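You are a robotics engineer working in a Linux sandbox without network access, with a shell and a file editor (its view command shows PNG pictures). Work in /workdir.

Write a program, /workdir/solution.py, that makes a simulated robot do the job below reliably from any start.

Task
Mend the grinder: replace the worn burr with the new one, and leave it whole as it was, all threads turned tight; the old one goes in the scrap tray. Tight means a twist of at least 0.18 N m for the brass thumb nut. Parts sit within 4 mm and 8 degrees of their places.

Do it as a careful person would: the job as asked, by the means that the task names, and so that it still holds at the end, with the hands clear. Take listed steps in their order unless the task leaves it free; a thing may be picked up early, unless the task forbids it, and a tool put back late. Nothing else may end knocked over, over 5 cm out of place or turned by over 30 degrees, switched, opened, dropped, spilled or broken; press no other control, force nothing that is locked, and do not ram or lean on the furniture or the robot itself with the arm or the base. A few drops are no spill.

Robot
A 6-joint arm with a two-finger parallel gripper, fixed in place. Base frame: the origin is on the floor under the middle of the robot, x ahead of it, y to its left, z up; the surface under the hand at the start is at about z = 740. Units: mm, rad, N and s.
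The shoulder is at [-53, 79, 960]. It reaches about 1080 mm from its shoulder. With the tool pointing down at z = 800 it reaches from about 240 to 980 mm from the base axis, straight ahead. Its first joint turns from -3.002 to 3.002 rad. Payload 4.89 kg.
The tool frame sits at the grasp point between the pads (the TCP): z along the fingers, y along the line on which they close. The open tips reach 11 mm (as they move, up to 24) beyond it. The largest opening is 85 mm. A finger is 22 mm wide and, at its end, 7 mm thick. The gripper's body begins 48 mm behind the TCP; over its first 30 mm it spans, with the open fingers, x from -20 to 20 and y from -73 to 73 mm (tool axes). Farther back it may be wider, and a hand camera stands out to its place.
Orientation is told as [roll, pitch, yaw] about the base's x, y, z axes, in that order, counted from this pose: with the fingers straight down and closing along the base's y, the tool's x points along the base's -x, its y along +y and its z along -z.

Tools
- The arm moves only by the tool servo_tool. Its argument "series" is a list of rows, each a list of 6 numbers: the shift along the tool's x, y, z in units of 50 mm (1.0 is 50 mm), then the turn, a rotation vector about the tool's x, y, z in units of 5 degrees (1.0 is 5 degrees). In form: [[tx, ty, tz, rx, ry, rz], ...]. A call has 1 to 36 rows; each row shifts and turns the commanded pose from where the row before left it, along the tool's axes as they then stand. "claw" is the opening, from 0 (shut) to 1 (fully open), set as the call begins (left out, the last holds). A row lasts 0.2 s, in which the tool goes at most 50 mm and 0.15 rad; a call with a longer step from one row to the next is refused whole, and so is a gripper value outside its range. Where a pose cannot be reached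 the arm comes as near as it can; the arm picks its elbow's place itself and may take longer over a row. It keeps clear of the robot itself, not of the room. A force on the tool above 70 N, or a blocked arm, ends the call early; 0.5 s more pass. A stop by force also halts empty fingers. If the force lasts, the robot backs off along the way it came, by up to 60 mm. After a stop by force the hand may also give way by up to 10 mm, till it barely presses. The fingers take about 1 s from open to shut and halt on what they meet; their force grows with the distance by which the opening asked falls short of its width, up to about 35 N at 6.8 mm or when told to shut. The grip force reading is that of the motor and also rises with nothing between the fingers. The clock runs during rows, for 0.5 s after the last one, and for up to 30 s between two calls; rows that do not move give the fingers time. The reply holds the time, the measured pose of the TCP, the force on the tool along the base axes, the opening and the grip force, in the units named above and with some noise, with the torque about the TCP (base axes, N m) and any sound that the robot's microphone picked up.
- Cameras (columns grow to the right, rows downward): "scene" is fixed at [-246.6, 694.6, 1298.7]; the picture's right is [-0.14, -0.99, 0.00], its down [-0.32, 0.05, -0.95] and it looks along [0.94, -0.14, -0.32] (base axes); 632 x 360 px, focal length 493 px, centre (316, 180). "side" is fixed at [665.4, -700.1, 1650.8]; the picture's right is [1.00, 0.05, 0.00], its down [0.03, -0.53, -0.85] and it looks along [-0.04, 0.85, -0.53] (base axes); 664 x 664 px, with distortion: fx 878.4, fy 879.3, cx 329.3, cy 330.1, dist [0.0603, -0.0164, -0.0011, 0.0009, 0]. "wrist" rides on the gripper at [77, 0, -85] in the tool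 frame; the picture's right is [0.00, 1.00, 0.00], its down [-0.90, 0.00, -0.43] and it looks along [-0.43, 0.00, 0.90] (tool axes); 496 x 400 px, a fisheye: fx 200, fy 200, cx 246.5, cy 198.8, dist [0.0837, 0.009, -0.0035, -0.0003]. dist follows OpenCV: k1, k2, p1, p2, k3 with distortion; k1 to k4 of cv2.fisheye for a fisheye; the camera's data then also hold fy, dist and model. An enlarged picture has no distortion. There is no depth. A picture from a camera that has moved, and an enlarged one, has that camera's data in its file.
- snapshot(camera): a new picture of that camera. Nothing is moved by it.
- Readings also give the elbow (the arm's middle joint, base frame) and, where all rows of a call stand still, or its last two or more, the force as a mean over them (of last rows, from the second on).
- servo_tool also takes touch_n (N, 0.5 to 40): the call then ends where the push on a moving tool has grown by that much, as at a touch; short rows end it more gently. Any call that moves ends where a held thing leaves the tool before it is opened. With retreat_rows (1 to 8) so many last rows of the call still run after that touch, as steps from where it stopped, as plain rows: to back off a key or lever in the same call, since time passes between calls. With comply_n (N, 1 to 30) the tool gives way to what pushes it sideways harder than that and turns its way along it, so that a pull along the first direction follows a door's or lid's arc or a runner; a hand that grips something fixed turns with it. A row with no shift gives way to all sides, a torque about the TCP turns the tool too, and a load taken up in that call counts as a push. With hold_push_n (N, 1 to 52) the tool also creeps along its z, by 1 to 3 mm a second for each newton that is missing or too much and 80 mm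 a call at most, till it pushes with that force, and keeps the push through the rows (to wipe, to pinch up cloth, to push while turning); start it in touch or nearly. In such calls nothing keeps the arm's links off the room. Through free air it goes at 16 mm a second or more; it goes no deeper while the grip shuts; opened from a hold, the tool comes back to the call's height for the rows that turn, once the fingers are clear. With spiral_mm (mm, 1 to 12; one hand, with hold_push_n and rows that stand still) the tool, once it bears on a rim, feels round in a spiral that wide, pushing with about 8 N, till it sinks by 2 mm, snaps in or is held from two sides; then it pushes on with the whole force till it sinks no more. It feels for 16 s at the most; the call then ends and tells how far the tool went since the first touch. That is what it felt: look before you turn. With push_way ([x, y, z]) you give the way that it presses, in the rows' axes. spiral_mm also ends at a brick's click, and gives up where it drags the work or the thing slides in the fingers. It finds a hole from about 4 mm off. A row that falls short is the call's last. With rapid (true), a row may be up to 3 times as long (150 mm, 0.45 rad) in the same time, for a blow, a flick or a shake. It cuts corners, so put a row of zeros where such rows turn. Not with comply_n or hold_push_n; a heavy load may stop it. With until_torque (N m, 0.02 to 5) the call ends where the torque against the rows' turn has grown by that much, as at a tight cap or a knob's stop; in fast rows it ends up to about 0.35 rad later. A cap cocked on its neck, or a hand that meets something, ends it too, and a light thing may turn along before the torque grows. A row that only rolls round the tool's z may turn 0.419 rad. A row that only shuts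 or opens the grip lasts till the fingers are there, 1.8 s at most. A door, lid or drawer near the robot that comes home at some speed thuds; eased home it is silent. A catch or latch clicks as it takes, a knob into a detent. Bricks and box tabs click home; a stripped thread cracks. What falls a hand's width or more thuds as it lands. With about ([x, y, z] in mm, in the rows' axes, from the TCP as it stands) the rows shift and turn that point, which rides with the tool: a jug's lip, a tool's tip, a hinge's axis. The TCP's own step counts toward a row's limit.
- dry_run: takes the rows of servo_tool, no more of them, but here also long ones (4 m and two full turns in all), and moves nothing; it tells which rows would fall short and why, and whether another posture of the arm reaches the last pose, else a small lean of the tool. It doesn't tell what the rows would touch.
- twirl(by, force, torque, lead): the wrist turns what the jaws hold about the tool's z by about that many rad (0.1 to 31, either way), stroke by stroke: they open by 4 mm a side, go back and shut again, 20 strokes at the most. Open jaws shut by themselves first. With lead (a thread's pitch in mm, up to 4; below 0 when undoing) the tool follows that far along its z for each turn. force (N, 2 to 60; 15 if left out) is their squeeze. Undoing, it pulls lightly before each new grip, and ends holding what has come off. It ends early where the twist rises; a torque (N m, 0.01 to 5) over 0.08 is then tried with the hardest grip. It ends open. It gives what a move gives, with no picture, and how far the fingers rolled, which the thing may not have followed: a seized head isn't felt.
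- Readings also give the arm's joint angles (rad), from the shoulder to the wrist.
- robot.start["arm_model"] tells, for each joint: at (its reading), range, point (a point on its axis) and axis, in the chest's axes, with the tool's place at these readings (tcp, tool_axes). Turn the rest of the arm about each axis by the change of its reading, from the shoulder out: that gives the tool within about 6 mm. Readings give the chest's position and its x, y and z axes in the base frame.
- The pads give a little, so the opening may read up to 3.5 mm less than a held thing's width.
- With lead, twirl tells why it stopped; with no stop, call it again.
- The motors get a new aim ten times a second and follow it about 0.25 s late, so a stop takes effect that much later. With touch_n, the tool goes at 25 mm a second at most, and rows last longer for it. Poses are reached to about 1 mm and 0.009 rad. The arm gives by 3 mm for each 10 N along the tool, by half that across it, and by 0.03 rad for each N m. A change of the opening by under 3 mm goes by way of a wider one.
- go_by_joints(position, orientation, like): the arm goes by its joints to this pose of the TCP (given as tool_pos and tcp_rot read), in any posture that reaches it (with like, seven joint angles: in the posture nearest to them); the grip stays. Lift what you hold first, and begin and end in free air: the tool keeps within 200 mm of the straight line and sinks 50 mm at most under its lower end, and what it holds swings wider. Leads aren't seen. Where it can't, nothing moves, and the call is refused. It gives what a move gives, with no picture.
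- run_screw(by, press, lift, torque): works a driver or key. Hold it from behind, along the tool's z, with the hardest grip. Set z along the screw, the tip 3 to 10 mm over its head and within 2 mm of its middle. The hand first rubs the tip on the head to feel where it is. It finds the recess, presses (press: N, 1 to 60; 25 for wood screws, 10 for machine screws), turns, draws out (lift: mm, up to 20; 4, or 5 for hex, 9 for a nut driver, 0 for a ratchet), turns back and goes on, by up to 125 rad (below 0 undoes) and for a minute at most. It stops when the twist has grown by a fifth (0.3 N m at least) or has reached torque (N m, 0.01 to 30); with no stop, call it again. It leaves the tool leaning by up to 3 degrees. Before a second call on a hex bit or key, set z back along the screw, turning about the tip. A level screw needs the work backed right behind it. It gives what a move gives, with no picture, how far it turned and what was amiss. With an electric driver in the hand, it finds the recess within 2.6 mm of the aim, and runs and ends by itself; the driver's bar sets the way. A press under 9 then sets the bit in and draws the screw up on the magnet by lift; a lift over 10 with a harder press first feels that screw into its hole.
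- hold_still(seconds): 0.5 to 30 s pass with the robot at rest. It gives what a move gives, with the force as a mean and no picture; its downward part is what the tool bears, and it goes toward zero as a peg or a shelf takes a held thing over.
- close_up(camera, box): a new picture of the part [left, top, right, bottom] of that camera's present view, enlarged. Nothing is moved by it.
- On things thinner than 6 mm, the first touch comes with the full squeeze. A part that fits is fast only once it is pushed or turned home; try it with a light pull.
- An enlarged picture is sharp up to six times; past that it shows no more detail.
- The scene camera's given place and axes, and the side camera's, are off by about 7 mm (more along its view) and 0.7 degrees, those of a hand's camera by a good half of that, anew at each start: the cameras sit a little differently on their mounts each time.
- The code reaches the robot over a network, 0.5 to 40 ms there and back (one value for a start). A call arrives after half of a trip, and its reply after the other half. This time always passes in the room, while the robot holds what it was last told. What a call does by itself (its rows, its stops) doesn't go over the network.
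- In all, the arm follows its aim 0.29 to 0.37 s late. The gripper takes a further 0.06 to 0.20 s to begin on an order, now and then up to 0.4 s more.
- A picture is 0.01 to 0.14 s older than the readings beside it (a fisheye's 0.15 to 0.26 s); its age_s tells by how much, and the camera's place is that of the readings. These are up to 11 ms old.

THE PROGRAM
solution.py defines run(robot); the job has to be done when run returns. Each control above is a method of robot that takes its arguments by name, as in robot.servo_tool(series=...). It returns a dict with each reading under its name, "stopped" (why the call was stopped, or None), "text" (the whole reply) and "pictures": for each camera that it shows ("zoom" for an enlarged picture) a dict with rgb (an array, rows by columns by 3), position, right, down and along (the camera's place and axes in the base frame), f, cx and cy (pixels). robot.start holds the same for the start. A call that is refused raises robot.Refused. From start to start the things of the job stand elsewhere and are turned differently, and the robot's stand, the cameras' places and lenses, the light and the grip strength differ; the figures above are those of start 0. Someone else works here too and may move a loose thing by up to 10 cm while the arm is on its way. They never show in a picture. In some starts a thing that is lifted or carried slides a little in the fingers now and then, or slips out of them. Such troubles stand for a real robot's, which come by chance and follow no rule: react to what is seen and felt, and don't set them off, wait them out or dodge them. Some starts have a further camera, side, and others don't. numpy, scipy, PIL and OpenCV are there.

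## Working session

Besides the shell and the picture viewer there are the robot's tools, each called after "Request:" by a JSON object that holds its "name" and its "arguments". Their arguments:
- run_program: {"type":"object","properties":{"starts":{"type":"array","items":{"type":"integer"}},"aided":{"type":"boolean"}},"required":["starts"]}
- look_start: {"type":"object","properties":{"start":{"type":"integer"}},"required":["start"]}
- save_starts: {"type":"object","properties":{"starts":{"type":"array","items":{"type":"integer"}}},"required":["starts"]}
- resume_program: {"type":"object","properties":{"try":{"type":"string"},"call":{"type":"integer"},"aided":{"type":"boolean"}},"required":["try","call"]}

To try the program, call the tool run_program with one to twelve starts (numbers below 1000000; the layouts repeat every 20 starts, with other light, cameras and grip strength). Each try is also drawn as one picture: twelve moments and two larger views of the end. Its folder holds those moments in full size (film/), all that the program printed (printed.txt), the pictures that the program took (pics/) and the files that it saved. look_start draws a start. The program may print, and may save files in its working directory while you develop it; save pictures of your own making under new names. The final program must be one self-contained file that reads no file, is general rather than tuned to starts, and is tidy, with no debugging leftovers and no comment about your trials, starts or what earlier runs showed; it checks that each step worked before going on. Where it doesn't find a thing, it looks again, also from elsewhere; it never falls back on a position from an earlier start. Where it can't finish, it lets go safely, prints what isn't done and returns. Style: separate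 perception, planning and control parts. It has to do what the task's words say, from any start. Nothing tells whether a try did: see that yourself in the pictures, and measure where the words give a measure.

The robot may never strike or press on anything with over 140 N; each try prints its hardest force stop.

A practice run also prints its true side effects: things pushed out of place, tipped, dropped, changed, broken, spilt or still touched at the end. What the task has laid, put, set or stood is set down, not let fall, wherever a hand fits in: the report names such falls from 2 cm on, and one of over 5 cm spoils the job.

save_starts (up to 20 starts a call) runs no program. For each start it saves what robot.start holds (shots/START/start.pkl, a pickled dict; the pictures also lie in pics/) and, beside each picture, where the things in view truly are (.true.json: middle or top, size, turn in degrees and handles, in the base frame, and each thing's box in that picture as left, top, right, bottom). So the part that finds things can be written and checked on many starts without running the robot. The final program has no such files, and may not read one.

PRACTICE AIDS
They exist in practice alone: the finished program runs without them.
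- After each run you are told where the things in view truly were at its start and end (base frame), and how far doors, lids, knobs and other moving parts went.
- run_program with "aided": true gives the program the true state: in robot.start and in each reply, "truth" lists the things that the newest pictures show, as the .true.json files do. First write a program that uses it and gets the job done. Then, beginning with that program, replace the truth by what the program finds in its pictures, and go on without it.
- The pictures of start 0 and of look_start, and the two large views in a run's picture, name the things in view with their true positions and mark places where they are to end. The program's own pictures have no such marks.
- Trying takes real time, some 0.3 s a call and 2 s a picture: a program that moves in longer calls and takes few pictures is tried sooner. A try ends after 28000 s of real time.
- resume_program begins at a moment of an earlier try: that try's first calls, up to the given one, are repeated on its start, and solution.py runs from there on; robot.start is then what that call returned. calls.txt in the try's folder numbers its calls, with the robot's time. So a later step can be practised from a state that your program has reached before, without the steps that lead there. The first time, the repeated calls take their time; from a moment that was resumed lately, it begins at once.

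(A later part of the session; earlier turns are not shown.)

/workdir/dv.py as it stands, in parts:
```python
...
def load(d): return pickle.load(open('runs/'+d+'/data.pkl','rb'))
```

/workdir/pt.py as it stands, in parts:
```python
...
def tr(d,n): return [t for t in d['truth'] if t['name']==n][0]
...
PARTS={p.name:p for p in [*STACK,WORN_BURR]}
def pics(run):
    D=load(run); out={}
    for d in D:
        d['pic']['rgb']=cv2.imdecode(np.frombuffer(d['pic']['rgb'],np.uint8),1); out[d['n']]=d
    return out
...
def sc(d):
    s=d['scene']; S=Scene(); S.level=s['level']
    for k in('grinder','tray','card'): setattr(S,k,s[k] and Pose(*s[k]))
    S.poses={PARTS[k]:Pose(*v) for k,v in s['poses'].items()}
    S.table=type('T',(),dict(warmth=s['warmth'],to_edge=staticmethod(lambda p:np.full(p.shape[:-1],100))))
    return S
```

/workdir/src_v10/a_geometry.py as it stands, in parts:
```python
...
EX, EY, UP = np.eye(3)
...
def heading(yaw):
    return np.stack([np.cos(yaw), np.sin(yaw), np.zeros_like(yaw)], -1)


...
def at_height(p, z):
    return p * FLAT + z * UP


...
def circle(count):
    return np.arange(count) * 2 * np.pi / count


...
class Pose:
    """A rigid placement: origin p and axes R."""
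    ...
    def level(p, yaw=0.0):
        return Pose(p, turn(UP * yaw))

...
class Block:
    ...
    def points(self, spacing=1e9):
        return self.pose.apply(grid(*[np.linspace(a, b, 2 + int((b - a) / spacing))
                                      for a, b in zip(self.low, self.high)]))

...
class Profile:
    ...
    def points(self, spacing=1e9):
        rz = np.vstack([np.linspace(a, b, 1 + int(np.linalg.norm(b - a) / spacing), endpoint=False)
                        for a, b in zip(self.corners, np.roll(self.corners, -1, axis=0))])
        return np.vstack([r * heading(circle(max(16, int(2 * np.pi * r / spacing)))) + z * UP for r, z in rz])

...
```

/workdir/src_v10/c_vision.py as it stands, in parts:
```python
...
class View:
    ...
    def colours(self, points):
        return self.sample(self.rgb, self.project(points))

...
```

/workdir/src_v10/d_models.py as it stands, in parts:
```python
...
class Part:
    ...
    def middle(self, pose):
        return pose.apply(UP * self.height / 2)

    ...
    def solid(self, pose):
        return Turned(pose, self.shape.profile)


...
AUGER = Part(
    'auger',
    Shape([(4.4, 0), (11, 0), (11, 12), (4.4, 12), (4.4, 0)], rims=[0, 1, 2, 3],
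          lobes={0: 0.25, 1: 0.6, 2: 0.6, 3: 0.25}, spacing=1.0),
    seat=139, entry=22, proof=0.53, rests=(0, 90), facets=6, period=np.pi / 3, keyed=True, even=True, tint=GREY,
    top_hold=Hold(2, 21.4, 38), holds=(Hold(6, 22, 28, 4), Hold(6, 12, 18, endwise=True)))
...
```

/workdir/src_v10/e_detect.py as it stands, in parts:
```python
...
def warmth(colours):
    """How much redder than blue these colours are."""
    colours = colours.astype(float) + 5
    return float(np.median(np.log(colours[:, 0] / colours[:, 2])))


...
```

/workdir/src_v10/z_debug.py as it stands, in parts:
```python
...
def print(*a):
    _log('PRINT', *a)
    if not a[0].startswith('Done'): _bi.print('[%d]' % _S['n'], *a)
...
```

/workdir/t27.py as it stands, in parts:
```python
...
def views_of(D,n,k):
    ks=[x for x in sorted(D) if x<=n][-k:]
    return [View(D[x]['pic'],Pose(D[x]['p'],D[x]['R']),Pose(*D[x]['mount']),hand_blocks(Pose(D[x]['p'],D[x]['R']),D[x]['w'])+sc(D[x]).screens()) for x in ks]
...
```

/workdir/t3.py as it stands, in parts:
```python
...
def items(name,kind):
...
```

```bash
cd /workdir && cat src/h_looking.py
```

```text
# =============================================================================
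# Looking: takes the camera to where things are, and keeps the scene up to date
# =============================================================================

CLOSE_SLANT, HIGH_SLANT = 0.37, 0.12
ORBIT = (-2.2, -0.75, 0.75, 2.2)
# Yaw, pitch and roll of the tool, and the lid's place in its frame, for calibrating the camera.
CALIBRATION = [(0, 0, 0, (-40, 0, 210)), (1.5, 0, 0.3, (0, 0, 110)), (1.5, 0, 0, (0, 0, 72)),
               (0, -0.35, 0, (0, 0, 72)), (0, 0, 0, (30, -40, 72)), (0, 0, 0, (30, 40, 72)), (0, 0, 0, (0, 0, 72)),
               (-1.5, 0, 0, (0, 0, 72)), (-1.5, 0, 0, (60, 0, 100)), (-1.5, 0.2, 0, (-30, 0, 150))]
# How far short of the grinder and to its left the hand stands, and its lean, for a view of the table.
OVERVIEWS = [(260, 0, 0.25), (170, -230, 0.0), (170, 230, 0.3)]


class Lookout:
    def __init__(self, robot, hand, camera, planner, scene):
        self.robot, self.hand, self.camera, self.planner, self.scene = robot, hand, camera, planner, scene

    def get_bearings(self):
        """Finds the grinder, calibrates the camera on its lid, and finds what else is on the table."""
        scene = self.scene
        scene.grinder = self.find_grinder()
        scene.poses = {part: scene.seat(part) for part in [*COVERS, WORN_BURR]}
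        self.calibrate()
        self.map_table()
        return self.locate(NEW_BURR)

    def overview(self, target, short, aside, lean):
        outward = unit(target * FLAT)
        spot = outward * np.clip(apart(target, 0) - short, 350, 680) + aside * np.cross(UP, outward)
        tool = Pose(at_height(spot, self.scene.level + 420), reaching(target, 0, lean))
        self.hand.travel(self.planner.within_reach(tool))
        return self.camera.snapshot()

    def views(self, point, radius, distance):
        """Two enlarged views of a point from different sides."""
        views = []
        for tool in self.planner.vantage(point, distance, CLOSE_SLANT, (-30, 30)):
            self.hand.travel(tool)
            views.append(self.camera.zoom(point, radius))
        return views

    def orbit(self, point, radius, distance):
        """Enlarged views of a point from all round, as far as the arm gets there."""
        views = []
        for yaw in ORBIT:
            with suppress(Setback):
                self.hand.travel(self.planner.vantage(point, distance, CLOSE_SLANT, yaws=[yaw])[0])
                views.append(self.camera.zoom(point, radius))
        return views

    def grinder_guesses(self):
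        level = self.scene.level
        if self.scene.grinder:
            yield self.scene.grinder.p
        yield from spot_red_body(View(self.robot.snapshot(camera='scene')['pictures']['scene']), level)
        yield from spot_red_body(self.camera.snapshot(), level)
        for way in bearing(self.hand.arm.pose.p) + np.array([0, 0.6, -0.6]):
            yield from spot_red_body(self.overview(600 * heading(way), 250, 0, 0.25), level)

    def find_grinder(self):
        for guess in self.grinder_guesses():
            quality, pose = find_body(self.overview(guess, *OVERVIEWS[0]), guess)
            if quality > 0.5:
                return pose
        raise Setback('the grinder is not to be seen')

    def calibrate(self):
        scene, views = self.scene, []
        middle = scene.seat(LID).apply(UP * 10)
        for yaw, pitch, roll, place in CALIBRATION:
            R = reaching(middle, yaw) @ turn(EY * pitch) @ turn(-EX * roll)
            tool = Pose(middle - R @ place, R)
            if self.planner.posture(tool) is not None:
                self.hand.travel(tool)
                views.append(self.camera.zoom(middle, 65))
        mount, lid = calibrate(views, scene.seat(LID), self.camera.mount)
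        if support(LID.shape, lid, views) < 0.5:
            raise Setback('the lid does not show clearly enough to calibrate the camera')
        self.camera.mount, scene.level = mount, lid.p[2] - LID.seat
        scene.move_grinder(Pose.level(at_height(lid.p, scene.level), scene.grinder.yaw))

    def map_table(self):
        scene = self.scene
        views = [self.overview(scene.grinder.p, *place) for place in OVERVIEWS]
        scene.table = TableMap(views, scene.grinder.p)
        scene.card = find_on_table(CARD, views, scene, 3, span(80, 5), 0.4) or scene.card
        screens = card_solids(scene.card) if scene.card else []
        scene.tray = find_on_table(TRAY, views, scene, 1, np.arange(0, 180, 10), 0.5, screens) or scene.tray

    def look_round(self):
        """Finds anew all that stands on the table, but for the parts."""
        pose = self.find_grinder()
        if apart(pose.p, self.scene.grinder.p) > 5:
            self.scene.move_grinder(pose)
        self.map_table()

    def confirm_tray(self, distance):
        """The pose of the tray, if it stands about where it is believed to; or None."""
        guess = self.scene.tray.p
        try:
            tool = self.planner.vantage(guess, distance, CLOSE_SLANT)[0]
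        except Setback:
            return None
        self.hand.travel(tool)
        view = self.camera.zoom(guess + UP * 25, 130)
        quality, pose = find_fixture(TRAY, [view], guess, square(100, 4), 4, circle(36)[:18])
        return pose if quality > 0.45 else None

    def locate_tray(self):
        for distance in (175, 240, 240):
            pose = self.scene.tray and self.confirm_tray(distance)
            if pose:
                self.scene.tray = pose
                return
            self.look_round()
        raise Setback('the scrap tray is not to be seen')

    def locate_shaft(self):
        scene = self.scene
        for _ in range(3):
            views = self.views(scene.grinder.apply(UP * 125), 70, 190)
            quality, pose = find_fixture(GRINDER_TOP, views, scene.grinder.p, square(12, 1.5), 1.5, [scene.grinder.yaw])
            if quality > 0.4:
                if apart(pose.p, scene.grinder.p) > 0.8:
                    scene.move_grinder(pose)
                return
            self.look_round()
        raise Setback('the shaft is not to be seen')

    def sightings(self, part, centre):
        """Places round the centre where a high view shows something that may be the part."""
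        try:
            self.hand.travel(self.planner.vantage(centre + UP * 110, 320, HIGH_SLANT)[0])
        except Setback:
            return []
        return strange_spots(self.camera.zoom(centre, 260), self.scene, part)[:3]

    def tiles(self, near, spacing):
        """The centres of high views that cover the table, the nearest first."""
        centres = near + square(660, spacing)
        centres = centres[(self.scene.table.to_edge(centres) > 0) & (np.abs(apart(centres, 0) - 620) < 430)]
        return centres[np.argsort(apart(centres, near))]

    def likely_places(self, part):
        """Where the middle of a missing part may be, ever less likely, and how far from there along each axis."""
        scene, close = self.scene, 14 + 0.4 * part.radius
        near = part.middle(scene.poses[part]) if part in scene.poses else scene.grinder.p

        def between(point, reach, low, high):
            return at_height(point, scene.level + (low + high) / 2), np.array([reach, reach, (high - low) / 2])

        def on_table(point, reach):
            return between(point, reach, 0, part.size + 16)

        def sighted(centres):
            return (on_table(spot, close) for centre in centres for spot in self.sightings(part, centre))

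        def on_grinder():
            return between(scene.grinder.p, 62, 108, part.seat + part.entry + part.height + 4)

        def beside_grinder():
            return [on_table(scene.grinder.apply(side), 62) for side in 95 * np.array([-EY, EX, -EX, EY])]

        if part not in scene.poses:
            yield from sighted(self.tiles(near, 330))
        elif apart(near, scene.grinder.p) < 130:
            yield on_grinder() if near[2] > scene.level + 100 else on_table(near, close)
            yield from sighted([scene.grinder.p])
            yield from beside_grinder()
        else:
            if near[2] < scene.level + 70:
                yield on_table(near, close)
            yield from sighted([at_height(near, scene.level)])
        for spacing in (330, 220):
            self.look_round()
            yield from sighted(self.tiles(near, spacing))
            yield on_grinder()
            if scene.tray:
                yield on_table(scene.tray.p, 62)
            yield from beside_grinder()
            yield on_table(near, 62)

    def inspect(self, part, middle, reach):
        """The pose of a part that lies in any attitude within reach of the middle; or None."""
        radius = 1.15 * reach[0] + part.radius
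        views = self.orbit(middle, radius, 160 + 0.7 * radius)
        if len(views) < 2:
            return None
        quality, pose = find_anyhow(part, views, self.scene, middle, reach)
        if reach[0] > 50 and quality > 0.8 * part.proof:
            return self.inspect(part, part.middle(pose), np.full(3, 6 + 0.2 * part.radius))
        return pose if quality > part.proof else None

    def confirm(self, part):
        """The pose of a part that lies about where it is believed to; or None."""
        guess = self.scene.poses[part]
        with suppress(Setback):
            views = self.views(part.middle(guess), 1.25 * part.radius + 12, 140 + 0.3 * part.radius + part.height / 2)
            quality, pose = find_part(part, guess, views, self.scene)
            return pose if quality > part.proof else None

    def search(self, part):
        self.scene.missing = part
        for middle, reach in self.likely_places(part):
            pose = self.inspect(part, middle, reach)
            if pose:
                self.scene.missing = None
                return pose
        raise Stuck(f'the {part.name} is not to be seen')

    def locate(self, part):
        """Finds a part from close by, wherever it has got to, and returns its pose."""
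        scene = self.scene
        if part is GASKET:
            scene.poses.setdefault(GASKET, scene.seat(GASKET))
        expected = part in scene.poses and part is not scene.missing
        pose = (self.confirm(part) if expected else None) or self.search(part)
        pose = part.turned_like(pose, scene.poses.get(part, pose))
        if scene.seated(part, pose) and apart(pose.p, scene.grinder.p) > part.play:
            scene.move_grinder(Pose(at_height(pose.p, scene.level), scene.grinder.R))
        if part is CARRIER and pose.tilt > np.pi / 2:
            scene.poses.setdefault(GASKET, Pose(at_height(pose.apply(UP * CARRIER.height), scene.level)))
        scene.poses[part] = scene.corrected(part, pose)
        return scene.poses[part]
```

```bash
cd /workdir && cat src/i_job.py
```

```text
# =============================================================================
# The job
# =============================================================================

ATTEMPTS = 20


class Job:
    def __init__(self, robot):
        self.robot, self.scene, self.arm = robot, Scene(), Arm(robot)
        camera = Camera(robot, self.arm, self.scene)
        self.planner = Planner(self.scene, Kinematics(robot.start))
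        self.hand = Hand(self.arm, camera, self.planner, self.scene)
        self.lookout = Lookout(robot, self.hand, camera, self.planner, self.scene)
        self.fallen = set()
        self.tight = self.shaken = False

    def steps(self):
        """(what the step is, an attempt at it that tells whether it is done), in order."""
        return [('look the table over', self.lookout.get_bearings),
                *[(f'take off the {part.name}', self.step(part, self.is_parked, self.park)) for part in COVERS],
                ('put the worn burr in the scrap tray', self.step(WORN_BURR, self.is_scrapped, self.scrap)),
                *[(f'fit the {part.name}', self.step(part, self.is_fitted, self.fit)) for part in STACK]]

    def step(self, part, done, act):
        """An attempt that looks at the part, and acts on it unless the look shows that the step is done."""
        def attempt():
            pose = self.lookout.locate(part)
            if done(part, pose):
                return True
            try:
                act(part, pose)
            except Blocked:
                self.make_room(part, pose)
            return False
        return attempt

    def achieve(self, attempt):
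        for _ in range(ATTEMPTS):
            try:
                if attempt():
                    return
            except (Setback, self.robot.Refused) as trouble:
                print(f'Trying again: {trouble}.')
                self.shaken = True
                self.let_go(trouble)
        raise Stuck(f'{ATTEMPTS} attempts have failed')

    def take(self, part, tool, hold):
        """Grips the part and lifts it; tells whether it came free."""
        self.hand.take(part, tool, hold)
        self.fallen.discard(part)
        return self.hand.lift()

    def pick(self, part, pose, choices):
        """Takes the part, by any grip, for the first of these goals that it can be brought to; returns those."""
        plan = (self.planner.pickup(part, top_grips(part), choices[:1])
                or self.planner.pickup(part, other_grips(self.scene, part, pose), choices))
        if plan is None:
            raise Blocked(f'there is no clear way to take the {part.name}')
        tool, hold, goals = plan
        self.tight = self.tight and part is not NUT
        if self.take(part, tool, hold) or (part is NUT and self.scene.on_axis(part, pose) and self.hand.unscrew()):
            return goals
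        self.hand.release()
        return None

    def park(self, part, pose):
        """Stands the part on the free table, or failing that, lays it there so that it is easier to take."""
        if part.keyed and self.scene.seated(part, pose):
            self.scene.turns.setdefault(part, wrap(pose.yaw - self.scene.grinder.yaw, part.period))
        goals = self.pick(part, pose, [self.table_goals(part, pose, tilt) for tilt in np.radians(part.rests)])
        if goals:
            self.hand.set_down(goals)

    def table_goals(self, part, pose, tilt):
        return partial(rest_goals, self.planner.places(part, pose.p, tilt), tilt)

    def make_room(self, part, pose):
        """Parks the topmost of the parts that crowd this one."""
        crowd = self.scene.neighbours(part, pose)
        if not crowd:
            raise Setback(f'there is no clear way to take the {part.name}')
        self.shaken = True
        self.park(crowd[0], self.lookout.locate(crowd[0]))

    def is_parked(self, part, pose):
        return self.scene.on_table(part, pose) and pose.tilt < 0.1 and not self.scene.in_tray(pose.p)

    def scrap(self, part, pose):
        if self.scene.tray is None or self.shaken:
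            self.lookout.locate_tray()
        tilts = sorted(np.radians(part.rests), key=lambda tilt: abs(tilt - pose.tilt))
        goals = self.pick(part, pose, [partial(tray_goals, self.scene, tilt) for tilt in tilts])
        if goals:
            self.lookout.locate_tray()
            self.hand.set_down(goals)

    def is_scrapped(self, part, pose):
        if not self.scene.on_table(part, pose):
            return False
        self.lookout.locate_tray()
        if not self.scene.in_tray(part.middle(pose)) or part in self.fallen:
            return False
        self.lookout.locate_shaft()
        return True

    def fit(self, part, pose):
        if self.shaken and self.scene.on_table(part, pose):
            return self.check_under(part)
        goals = partial(seat_goals, self.scene)
        plan = self.planner.pickup(part, top_grips(part), [goals])
        astray = self.shaken and not self.scene.on_axis(part, pose)
        if plan is None or astray or (part is NUT and self.tight):
            return self.park(part, pose)
        if self.take(part, *plan[:2]):
            return self.hand.start_thread(goals) if part is NUT else self.hand.insert(goals)
        if part is NUT and self.scene.on_axis(part, pose):
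            self.tight = self.hand.tighten()
        self.hand.release()

    def check_under(self, part):
        """Makes sure, after a setback, that what the part is to be fitted on is still in place."""
        if part is STACK[0]:
            self.lookout.locate_shaft()
        else:
            self.achieve(self.step(STACK[STACK.index(part) - 1], self.is_fitted, self.fit))
        self.shaken = False

    def is_fitted(self, part, pose):
        return (self.scene.seated(part, pose) and not self.scene.twisted(part, pose)
                and part not in self.fallen and (part is not NUT or self.tight))

    def let_go(self, trouble):
        """Frees the hand after a setback, without letting anything fall."""
        hand, part = self.hand, self.hand.held
        if part is None:
            return
        if not isinstance(trouble, Dropped):
            try:
                if hand.lift():
                    pose = hand.held_pose()
                    return hand.set_down(self.table_goals(part, pose, part.nearest_rest(pose)))
            except Dropped as loss:
                trouble = loss
            except (Setback, self.robot.Refused):
                self.arm.probe(self.scene.level, 4)
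        if isinstance(trouble, Dropped):
            self.fallen.add(part)
            self.scene.missing = part
        hand.release()

    def withdraw(self):
        """Takes the empty hand up and back, clear of the work."""
        here = self.arm.pose.p
        tool = Pose(at_height(450 * unit(here * FLAT), self.scene.level + 420), reaching(here))
        try:
            self.hand.travel(self.planner.within_reach(tool))
        except (Setback, self.robot.Refused) as trouble:
            print(f'The hand is not fully withdrawn: {trouble}.')


def run(robot):
    job = Job(robot)
    steps = job.steps()
    try:
        while steps:
            job.achieve(steps[0][1])
            print(f'Done: {steps.pop(0)[0]}.')
    except Exception as trouble:
        print(f'Stopped: {trouble}. Not done: {"; ".join(name for name, _ in steps)}.')
        with suppress(Setback, robot.Refused):
            job.let_go(trouble)
    job.withdraw()
```

```bash
cd /workdir && grep -n "auger" runs/040_start268/log.txt | head -40 | cut -c1-220; cat > t47.py <<'EOF'
from t27 import *
import collections
W=collections.defaultdict(list)
def ring(part,pose,V,S):
    pts=at_height(part.middle(pose),S.level)+heading(circle(40))*(part.size+6)
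    return warmth(np.vstack([v.colours(pts) for v in V]))
for run in sorted(os.listdir('runs')):
    if not re.match(sys.argv[1],run) or not os.path.exists('runs/%s/data.pkl'%run): continue
    try: D=pics(run)
    except Exception as e: print(run,'bad'); continue
    for l in open('runs/%s/log.txt'%run):
        m=re.match(r'\[(\d+) \d+\] FIND_(PART|ANYHOW) (.*?) v(\d) .*?q (\S+) (?:G\[.*?\] )?\[(.*?)\] yaw (\S+) tilt (\S+) ERR \[(.*?)\]',l)
        if not m: continue
        n=int(m[1]); part=PARTS[m[3]]; V=views_of(D,n,int(m[4])); S=sc(D[n]); err=np.linalg.norm(np.array(m[9].split(),float))
        if float(m[8])>5 or err>4 or not part.tint: continue
        pose=Pose.level(np.array(m[6].split(),float))
        own=warmth(np.vstack([v.colours(part.solid(pose).points(3)) for v in V]))
        W[part.name,'table' if pose.p[2]<760 else 'up'].append((own-S.table.warmth,own,S.table.warmth,ring(part,pose,V,S),run,n))
pickle.dump(dict(W),open('/tmp/w.pkl','wb'))
for k,v in sorted(W.items()):
    a=np.array([x[:4] for x in v]); print(k,len(v),'rel',np.percentile(a[:,0],[0,5,50,95,100]),'own',np.percentile(a[:,1],[0,5,50,95,100]),'table',np.percentile(a[:,2],[0,50,100]))
EOF
timeout 560 python3 t47.py '0(2[5-9]|3|4)'
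```

```text
238:[187 530] FIND_PART auger v2 q 0.77 [654.36 350.42 878.85] yaw -45.2 tilt 0.0 ERR [ 0.36  0.42 -0.15] true yaw -45.0 tilt 0 (@187)
239:[187 530] PICKUP auger top ('[654.36 350.42 904.89] yaw -165.2 tilt 180.0', 21.4, 'choice', 0)
247:[194 551] FIND_IN_HAND auger q 0.95 slid [-0.17  0.29 -0.24] tipped 0.0 spin -0.8 ERR [ 0.79  0.65 -0.3 ] true yaw -31.0 tilt 1 (@194)
250:[196 555] BRING auger height 765.6
258:[203 564] FIND_PART auger v2 q 0.00 None 
267:[211 582] FIND_ANYHOW auger v4 at [-284.  -82.   14.] reach 18 q 0.00 GNone None 
279:[221 610] FIND_ANYHOW auger v4 at [-284.  -83.   14.] reach 18 q 0.00 GNone None 
313:[239 664] FIND_ANYHOW auger v4 at [-284.  -84.   14.] reach 18 q 0.00 GNone None 
325:[249 691] FIND_ANYHOW auger v4 at [-288.  -86.   14.] reach 18 q 0.00 GNone None 
335:[258 718] FIND_ANYHOW auger v4 at [-238. -172.   14.] reach 18 q 0.29 G[-225. -159.    9.] [385.34 389.42 748.04] yaw 13.9 tilt 77.8 ERR [-12.21 -95.91   3.31] true yaw -16.0 tilt 0 (@258)
347:[268 746] FIND_ANYHOW auger v4 at [-281.  -88.   14.] reach 18 q 0.00 GNone None 
357:[277 775] FIND_ANYHOW auger v4 at [ 170. -182.   14.] reach 18 q 0.20 G[ 173. -184.   11.] [645.19  93.68 748.89] yaw -22.8 tilt 72.1 ERR [ 254.9  -391.98    4.73] true yaw -16.0 tilt 0 (@277)
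369:[287 808] FIND_ANYHOW auger v4 at [-502.  136.   14.] reach 18 q 0.00 GNone None 
379:[296 836] FIND_ANYHOW auger v4 at [-536.  237.   14.] reach 18 q 0.00 GNone None 
392:[307 866] FIND_ANYHOW auger v4 at [-282.  -77.   14.] reach 18 q 0.00 GNone None 
400:[314 890] FIND_ANYHOW auger v3 at [-15.  75.  14.] reach 18 q 0.32 G[-36.  69.  17.] [678.14 431.59 757.13] yaw -14.2 tilt 88.4 ERR [282.57 -64.2   11.29] true yaw -16.0 tilt 0 (@314)
408:[321 914] FIND_ANYHOW auger v3 at [-46.  74.  14.] reach 18 q 0.36 G[-46.  66.  16.] [670.96 433.92 753.58] yaw -36.5 tilt 71.5 ERR [272.92 -60.09   9.48] true yaw -16.0 tilt 0 (@321)
420:[331 940] FIND_ANYHOW auger v4 at [-133. -139.   14.] reach 18 q 0.36 G[-146. -152.   16.] [440.81 349.21 754.19] yaw 22.7 tilt 76.0 ERR [  49.93 -145.71    9.65] true yaw -16.0 tilt 0 (@331)
432:[341 974] FIND_ANYHOW auger v4 at [ 185. -178.   14.] reach 18 q 0.20 G[ 175. -188.   27.] [644.64  88.93 766.43] yaw -35.2 tilt 89.2 ERR [ 254.22 -396.25   20.52] true yaw -16.0 tilt 0 (@341)
442:[350 1002] FIND_ANYHOW auger v4 at [  0.   0. 142.] reach 62 q 0.00 GNone None 
452:[359 1031] FIND_ANYHOW auger v4 at [299.  48.  14.] reach 62 q 0.24 G[308. 103.  16.] [942.56 204.68 754.53] yaw -30.4 tilt 73.9 ERR [ 552.63 -281.23   10.19] true yaw -16.0 tilt 0 (@359)
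462:[368 1059] FIND_ANYHOW auger v4 at [  0. -95.  14.] reach 62 q 0.30 G[ -48. -103.   21.] [551.78 306.   758.26] yaw 18.1 tilt 69.1 ERR [ 153.81 -180.04   14.4 ] true yaw -16.0 tilt 0 (@368)
472:[377 1088] FIND_ANYHOW auger v4 at [95. -0. 14.] reach 62 q 0.00 GNone None 
482:[386 1121] FIND_ANYHOW auger v4 at [-95.   0.  14.] reach 62 q 0.22 G[-62. -38.  11.] [587.78 362.34 750.91] yaw 42.3 tilt 87.9 ERR [ 189.61 -123.36    5.13] true yaw -16.0 tilt 0 (@386)
492:[395 1149] FIND_ANYHOW auger v4 at [-0. 95. 14.] reach 62 q 0.28 G[-37.  66.  11.] [676.05 428.99 751.29] yaw -22.9 tilt 89.6 ERR [279.7  -66.53   5.33] true yaw -16.0 tilt 0 (@395)
502:[404 1177] FIND_ANYHOW auger v4 at [-284.  -82.   14.] reach 62 q 0.00 GNone None 
536:[422 1232] FIND_ANYHOW auger v4 at [-284.  -84.   14.] reach 18 q 0.00 GNone None 
548:[432 1260] FIND_ANYHOW auger v4 at [-286.  -87.   14.] reach 18 q 0.00 GNone None 
560:[442 1288] FIND_ANYHOW auger v4 at [-281.  -89.   14.] reach 18 q 0.00 GNone None 
570:[451 1318] FIND_ANYHOW auger v4 at [ 173. -180.   14.] reach 18 q 0.21 G[ 175. -188.   21.] [644.13  89.52 760.43] yaw -39.5 tilt 89.2 ERR [ 254.   -395.9    14.51] true yaw -16.0 tilt 0 (@451)
582:[461 1346] FIND_ANYHOW auger v4 at [-287.  -81.   14.] reach 18 q 0.00 GNone None 
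594:[471 1373] FIND_ANYHOW auger v4 at [-283.  -82.   14.] reach 18 q 0.00 GNone None 
602:[478 1401] FIND_ANYHOW auger v3 at [-57.  63.  14.] reach 18 q 0.31 G[-48.  68.  29.] [663.   428.25 767.63] yaw -41.0 tilt 82.2 ERR [273.23 -57.57  22.45] true yaw -16.0 tilt 0 (@478)
624:[497 1449] FIND_ANYHOW auger v4 at [ 178. -182.   14.] reach 18 q 0.24 G[ 163. -189.   20.] [634.79  97.47 760.32] yaw -42.5 tilt 89.9 ERR [ 244.85 -388.12   14.32] true yaw -16.0 tilt 0 (@497)
636:[507 1484] FIND_ANYHOW auger v4 at [-500.  138.   14.] reach 18 q 0.00 GNone None 
646:[516 1514] FIND_ANYHOW auger v4 at [-610.  248.   14.] reach 18 q 0.00 GNone None 
659:[527 1548] FIND_ANYHOW auger v4 at [170. -79.  14.] reach 18 q 0.22 G[161. -82.  10.] [708.1  175.2  749.72] yaw -38.1 tilt 88.2 ERR [ 317.87 -310.14    3.92] true yaw -16.0 tilt 0 (@527)
667:[534 1574] FIND_ANYHOW auger v3 at [-3. 75. 14.] reach 18 q 0.00 GNone None 
679:[544 1604] FIND_ANYHOW auger v4 at [182. -80.  14.] reach 18 q 0.20 G[171. -79.  12.] [723.45 180.93 752.03] yaw -19.3 tilt 87.4 ERR [ 327.31 -314.67    6.3 ] true yaw -16.0 tilt 0 (@544)
689:[553 1633] FIND_ANYHOW auger v4 at [ 80. 410.  14.] reach 18 q 0.15 G[ 79. 399.   9.] [986.34 577.88 744.8 ] yaw -37.2 tilt 45.0 ERR [595.35  90.87   3.04] true yaw -16.0 tilt 0 (@553)
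('auger', 'table') 219 rel [0.03 0.04 0.06 0.13 0.19] own [0.06 0.16 0.25 0.34 0.55] table [0.02 0.19 0.49]
('auger', 'up') 219 rel [0.02 0.03 0.04 0.06 0.21] own [0.05 0.15 0.23 0.33 0.52] table [0.02 0.19 0.49]
('gasket', 'table') 42 rel [-1.02 -1.01 -1.   -0.96 -0.91] own [-0.85 -0.85 -0.79 -0.72 -0.67] table [0.16 0.19 0.24]
('gasket', 'up') 30 rel [-0.83 -0.82 -0.77 -0.68 -0.66] own [-0.72 -0.71 -0.58 -0.43 -0.2 ] table [0.02 0.19 0.49]
('lid', 'table') 228 rel [-0.06 -0.03 -0.01  0.03  0.15] own [-0.02  0.08  0.18  0.28  0.54] table [0.02 0.18 0.49]
('lid', 'up') 202 rel [-0.06 -0.04 -0.03  0.    0.14] own [-0.03  0.06  0.16  0.27  0.51] table [0.02 0.19 0.49]
('new burr', 'table') 277 rel [-0.02 -0.01  0.    0.02  0.17] own [0.01 0.11 0.19 0.29 0.5 ] table [0.02 0.18 0.49]
('new burr', 'up') 109 rel [-0.01 -0.    0.02  0.05  0.14] own [0.02 0.12 0.21 0.29 0.54] table [0.02 0.19 0.49]
('thumb nut', 'table') 220 rel [0.53 0.91 0.96 1.01 1.11] own [0.68 1.05 1.15 1.25 1.44] table [0.02 0.19 0.49]
('thumb nut', 'up') 628 rel [0.87 0.93 0.95 0.99 1.1 ] own [0.93 1.05 1.14 1.24 1.47] table [0.02 0.19 0.49]
('worn burr', 'table') 102 rel [0.5  0.56 0.6  0.72 0.78] own [0.6  0.68 0.79 0.95 1.12] table [0.02 0.19 0.49]
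('worn burr', 'up') 127 rel [0.62 0.67 0.71 0.75 0.83] own [0.69 0.8  0.89 0.99 1.23] table [0.02 0.17 0.49]
```

```bash
cd /workdir && cat > t48.py <<'EOF'
from t27 import *
import collections
W=pickle.load(open('/tmp/w.pkl','rb'))
for k,v in sorted(W.items()):
    v=sorted(v)
    print(k)
    for x in (v[:3] if k[0] in('thumb nut','worn burr') else v[-6:]): print('   ',np.array(x[:4]),x[4:])
D=pics('040_start268'); V=views_of(D,203,2); S=sc(D[203]); t=tr(D[203],'auger') if 0 else [t for t in D[203]['truth'] if 'auger' in t['name']][0]
pose=Pose.level(np.array(t['centre'])-UP*6)
print(warmth(np.vstack([v.colours(AUGER.solid(pose).points(3)) for v in V])),S.table.warmth, [warmth(v.colours(at_height(pose.p,740)+heading(circle(40))*20)) for v in V])
EOF
python3 t48.py; grep -n "FIND_PART" runs/040_start268/log.txt | head -12 | cut -c1-150; ls runs/040_start268/pics | head -30
```

```text
('auger', 'table')
    [0.14 0.27 0.12 0.23] ('033_start205', 165)
    [0.15 0.27 0.12 0.24] ('033_start205', 217)
    [0.15 0.27 0.12 0.24] ('033_start205', 253)
    [0.18 0.35 0.17 0.36] ('027_start127', 364)
    [0.19 0.23 0.04 0.2 ] ('038_start240', 281)
    [0.19 0.23 0.04 0.2 ] ('038_start240', 213)
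('auger', 'up')
    [0.12 0.23 0.11 0.86] ('030_start140', 170)
    [0.13 0.25 0.12 0.73] ('033_start205', 302)
    [0.13 0.25 0.12 0.72] ('033_start205', 150)
    [0.17 0.21 0.04 0.37] ('038_start240', 296)
    [0.18 0.21 0.04 0.51] ('038_start240', 198)
    [0.21 0.24 0.02 0.41] ('040_start268', 187)
('gasket', 'table')
    [-0.97 -0.73  0.24  0.25] ('035_start236', 724)
    [-0.97 -0.76  0.21  0.23] ('036_start222', 355)
    [-0.96 -0.73  0.24  0.27] ('035_start236', 739)
    [-0.96 -0.72  0.24  0.26] ('035_start236', 495)
    [-0.95 -0.72  0.24  0.25] ('035_start236', 694)
    [-0.91 -0.67  0.24  0.25] ('035_start236', 464)
('gasket', 'up')
    [-0.71 -0.55  0.16  0.13] ('036_start221', 344)
    [-0.7  -0.47  0.23  0.2 ] ('040_start272', 352)
    [-0.69 -0.55  0.14  0.11] ('038_start241', 344)
    [-0.68 -0.2   0.49  0.47] ('038_start247', 338)
    [-0.68 -0.39  0.29  0.26] ('036_start227', 471)
    [-0.66 -0.62  0.04  0.13] ('038_start240', 356)
('lid', 'table')
    [0.06 0.54 0.49 0.54] ('038_start247', 361)
    [0.07 0.19 0.12 0.25] ('033_start205', 58)
    [0.07 0.2  0.12 0.25] ('033_start205', 381)
    [0.1  0.14 0.04 0.19] ('038_start240', 56)
    [0.1  0.14 0.04 0.19] ('038_start240', 379)
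    [0.15 0.18 0.02 0.23] ('040_start268', 59)
('lid', 'up')
    [0.04 0.15 0.11 0.16] ('030_start140', 41)
    [0.05 0.17 0.12 0.17] ('033_start205', 43)
    [0.05 0.17 0.12 0.17] ('033_start205', 396)
    [0.1  0.14 0.04 0.13] ('038_start240', 394)
    [0.1  0.14 0.04 0.14] ('038_start240', 41)
    [0.14 0.16 0.02 0.15] ('040_start268', 43)
('new burr', 'table')
    [0.08 0.19 0.11 0.19] ('030_start140', 37)
    [0.09 0.22 0.12 0.23] ('033_start205', 39)
    [0.13 0.17 0.04 0.19] ('038_start240', 262)
    [0.13 0.17 0.04 0.2 ] ('038_start240', 246)
    [0.14 0.18 0.04 0.18] ('038_start240', 37)
    [0.17 0.19 0.02 0.22] ('040_start268', 39)
('new burr', 'up')
    [0.06 0.54 0.49 0.69] ('038_start247', 259)
    [0.1  0.23 0.12 0.35] ('033_start205', 257)
    [0.11 0.22 0.11 0.34] ('030_start140', 232)
    [0.11 0.24 0.12 0.35] ('033_start205', 213)
    [0.11 0.24 0.12 0.34] ('033_start205', 283)
    [0.14 0.18 0.04 0.29] ('038_start240', 277)
('thumb nut', 'table')
    [0.53 0.68 0.15 0.45] ('038_start245', 331)
    [0.7  0.84 0.15 0.16] ('038_start245', 323)
    [0.87 1.07 0.2  0.22] ('033_start213', 344)
('thumb nut', 'up')
    [0.87 1.03 0.16 0.41] ('027_start123', 150)
    [0.91 0.93 0.02 0.47] ('038_start259', 178)
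    [0.91 0.93 0.02 0.42] ('038_start259', 163)
('worn burr', 'table')
    [0.5  0.65 0.15 0.06] ('033_start214', 253)
    [0.5  0.68 0.17 0.2 ] ('026_start105', 180)
    [0.54 0.69 0.15 0.06] ('031_start170', 201)
('worn burr', 'up')
    [0.62 0.77 0.15 0.37] ('034_start214', 235)
    [0.63 0.79 0.16 0.45] ('033_start204', 204)
    [0.66 0.72 0.06 0.23] ('038_start242', 232)
0.24583496251628056 0.023347363996991107 [0.21684256316570627, 0.22116139011021854]
61:[43 90] FIND_PART lid v2 q 0.97 [653.92 350.25 957.85] yaw -44.3 tilt 0.0 ERR [-0.08  0.25 -0.15] true yaw -45.0 tilt 0 (@43)
81:[59 124] FIND_PART lid v2 q 0.95 [534.21 490.07 739.85] yaw -19.2 tilt 0.0 ERR [ 0.21  0.07 -0.15] true yaw -20.0 tilt 0 (@59)
87:[63 130] FIND_PART hopper v2 q 0.80 [653.94 350.37 879.85] yaw -44.3 tilt 0.0 ERR [-0.06  0.37  0.35] true yaw -45.0 tilt 0 (@63)
106:[78 163] FIND_PART hopper v2 q 0.71 [693.14 128.56 739.85] yaw -58.8 tilt 0.0 ERR [ 0.14 -0.44  0.35] true yaw -60.0 tilt 0 (@78)
112:[82 169] FIND_PART ring carrier v2 q 0.79 [654.05 350.36 856.85] yaw -45.1 tilt 0.0 ERR [0.05 0.36 0.35] true yaw -45.0 tilt 0 (@82)
131:[97 203] FIND_PART ring carrier v2 q 0.82 [414.25 369.61 739.85] yaw -29.8 tilt 0.0 ERR [ 0.25 -0.39  0.35] true yaw -29.0 tilt 0 (@97)
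137:[101 209] FIND_PART thumb nut v2 q 0.80 [654.17 350.76 890.85] yaw -44.3 tilt 0.0 ERR [0.17 0.76 0.35] true yaw -45.0 tilt 0 (@101)
156:[117 308] FIND_PART thumb nut v2 q 0.86 [653.64 350.36 894.27] yaw 113.2 tilt 2.2 ERR [-0.1   0.5   0.76] true yaw 106.0 tilt 0 (@117)
174:[133 406] FIND_PART thumb nut v2 q 0.90 [654.28 350.31 897.39] yaw -99.6 tilt 1.7 ERR [0.06 0.35 0.89] true yaw -107.0 tilt 0 (@133)
191:[148 440] FIND_PART thumb nut v2 q 0.88 [653.73 350.49 897.99] yaw 37.8 tilt 1.9 ERR [-0.09  0.32  0.49] true yaw 30.0 tilt 0 (@148)
208:[163 475] FIND_PART thumb nut v2 q 0.87 [653.76 349.89 899.19] yaw 175.3 tilt 2.0 ERR [-0.24  0.15  1.69] true yaw -178.0 tilt 0 (@163)
232:[183 523] FIND_PART thumb nut v2 q 0.94 [754.92 250.18 739.85] yaw -95.2 tilt 0.0 ERR [-0.08  0.18  0.35] true yaw -88.0 tilt 0 (@183)
000_scene.json
000_scene.png
000_side.json
000_side.png
000_wrist.json
000_wrist.png
001_scene.json
001_scene.png
003_wrist.json
003_wrist.png
006_zoom.json
006_zoom.png
008_zoom.json
008_zoom.png
011_zoom.json
011_zoom.png
013_zoom.json
013_zoom.png
016_zoom.json
016_zoom.png
018_zoom.json
018_zoom.png
020_zoom.json
020_zoom.png
023_zoom.json
023_zoom.png
025_zoom.json
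025_zoom.png
027_zoom.json
027_zoom.png
```

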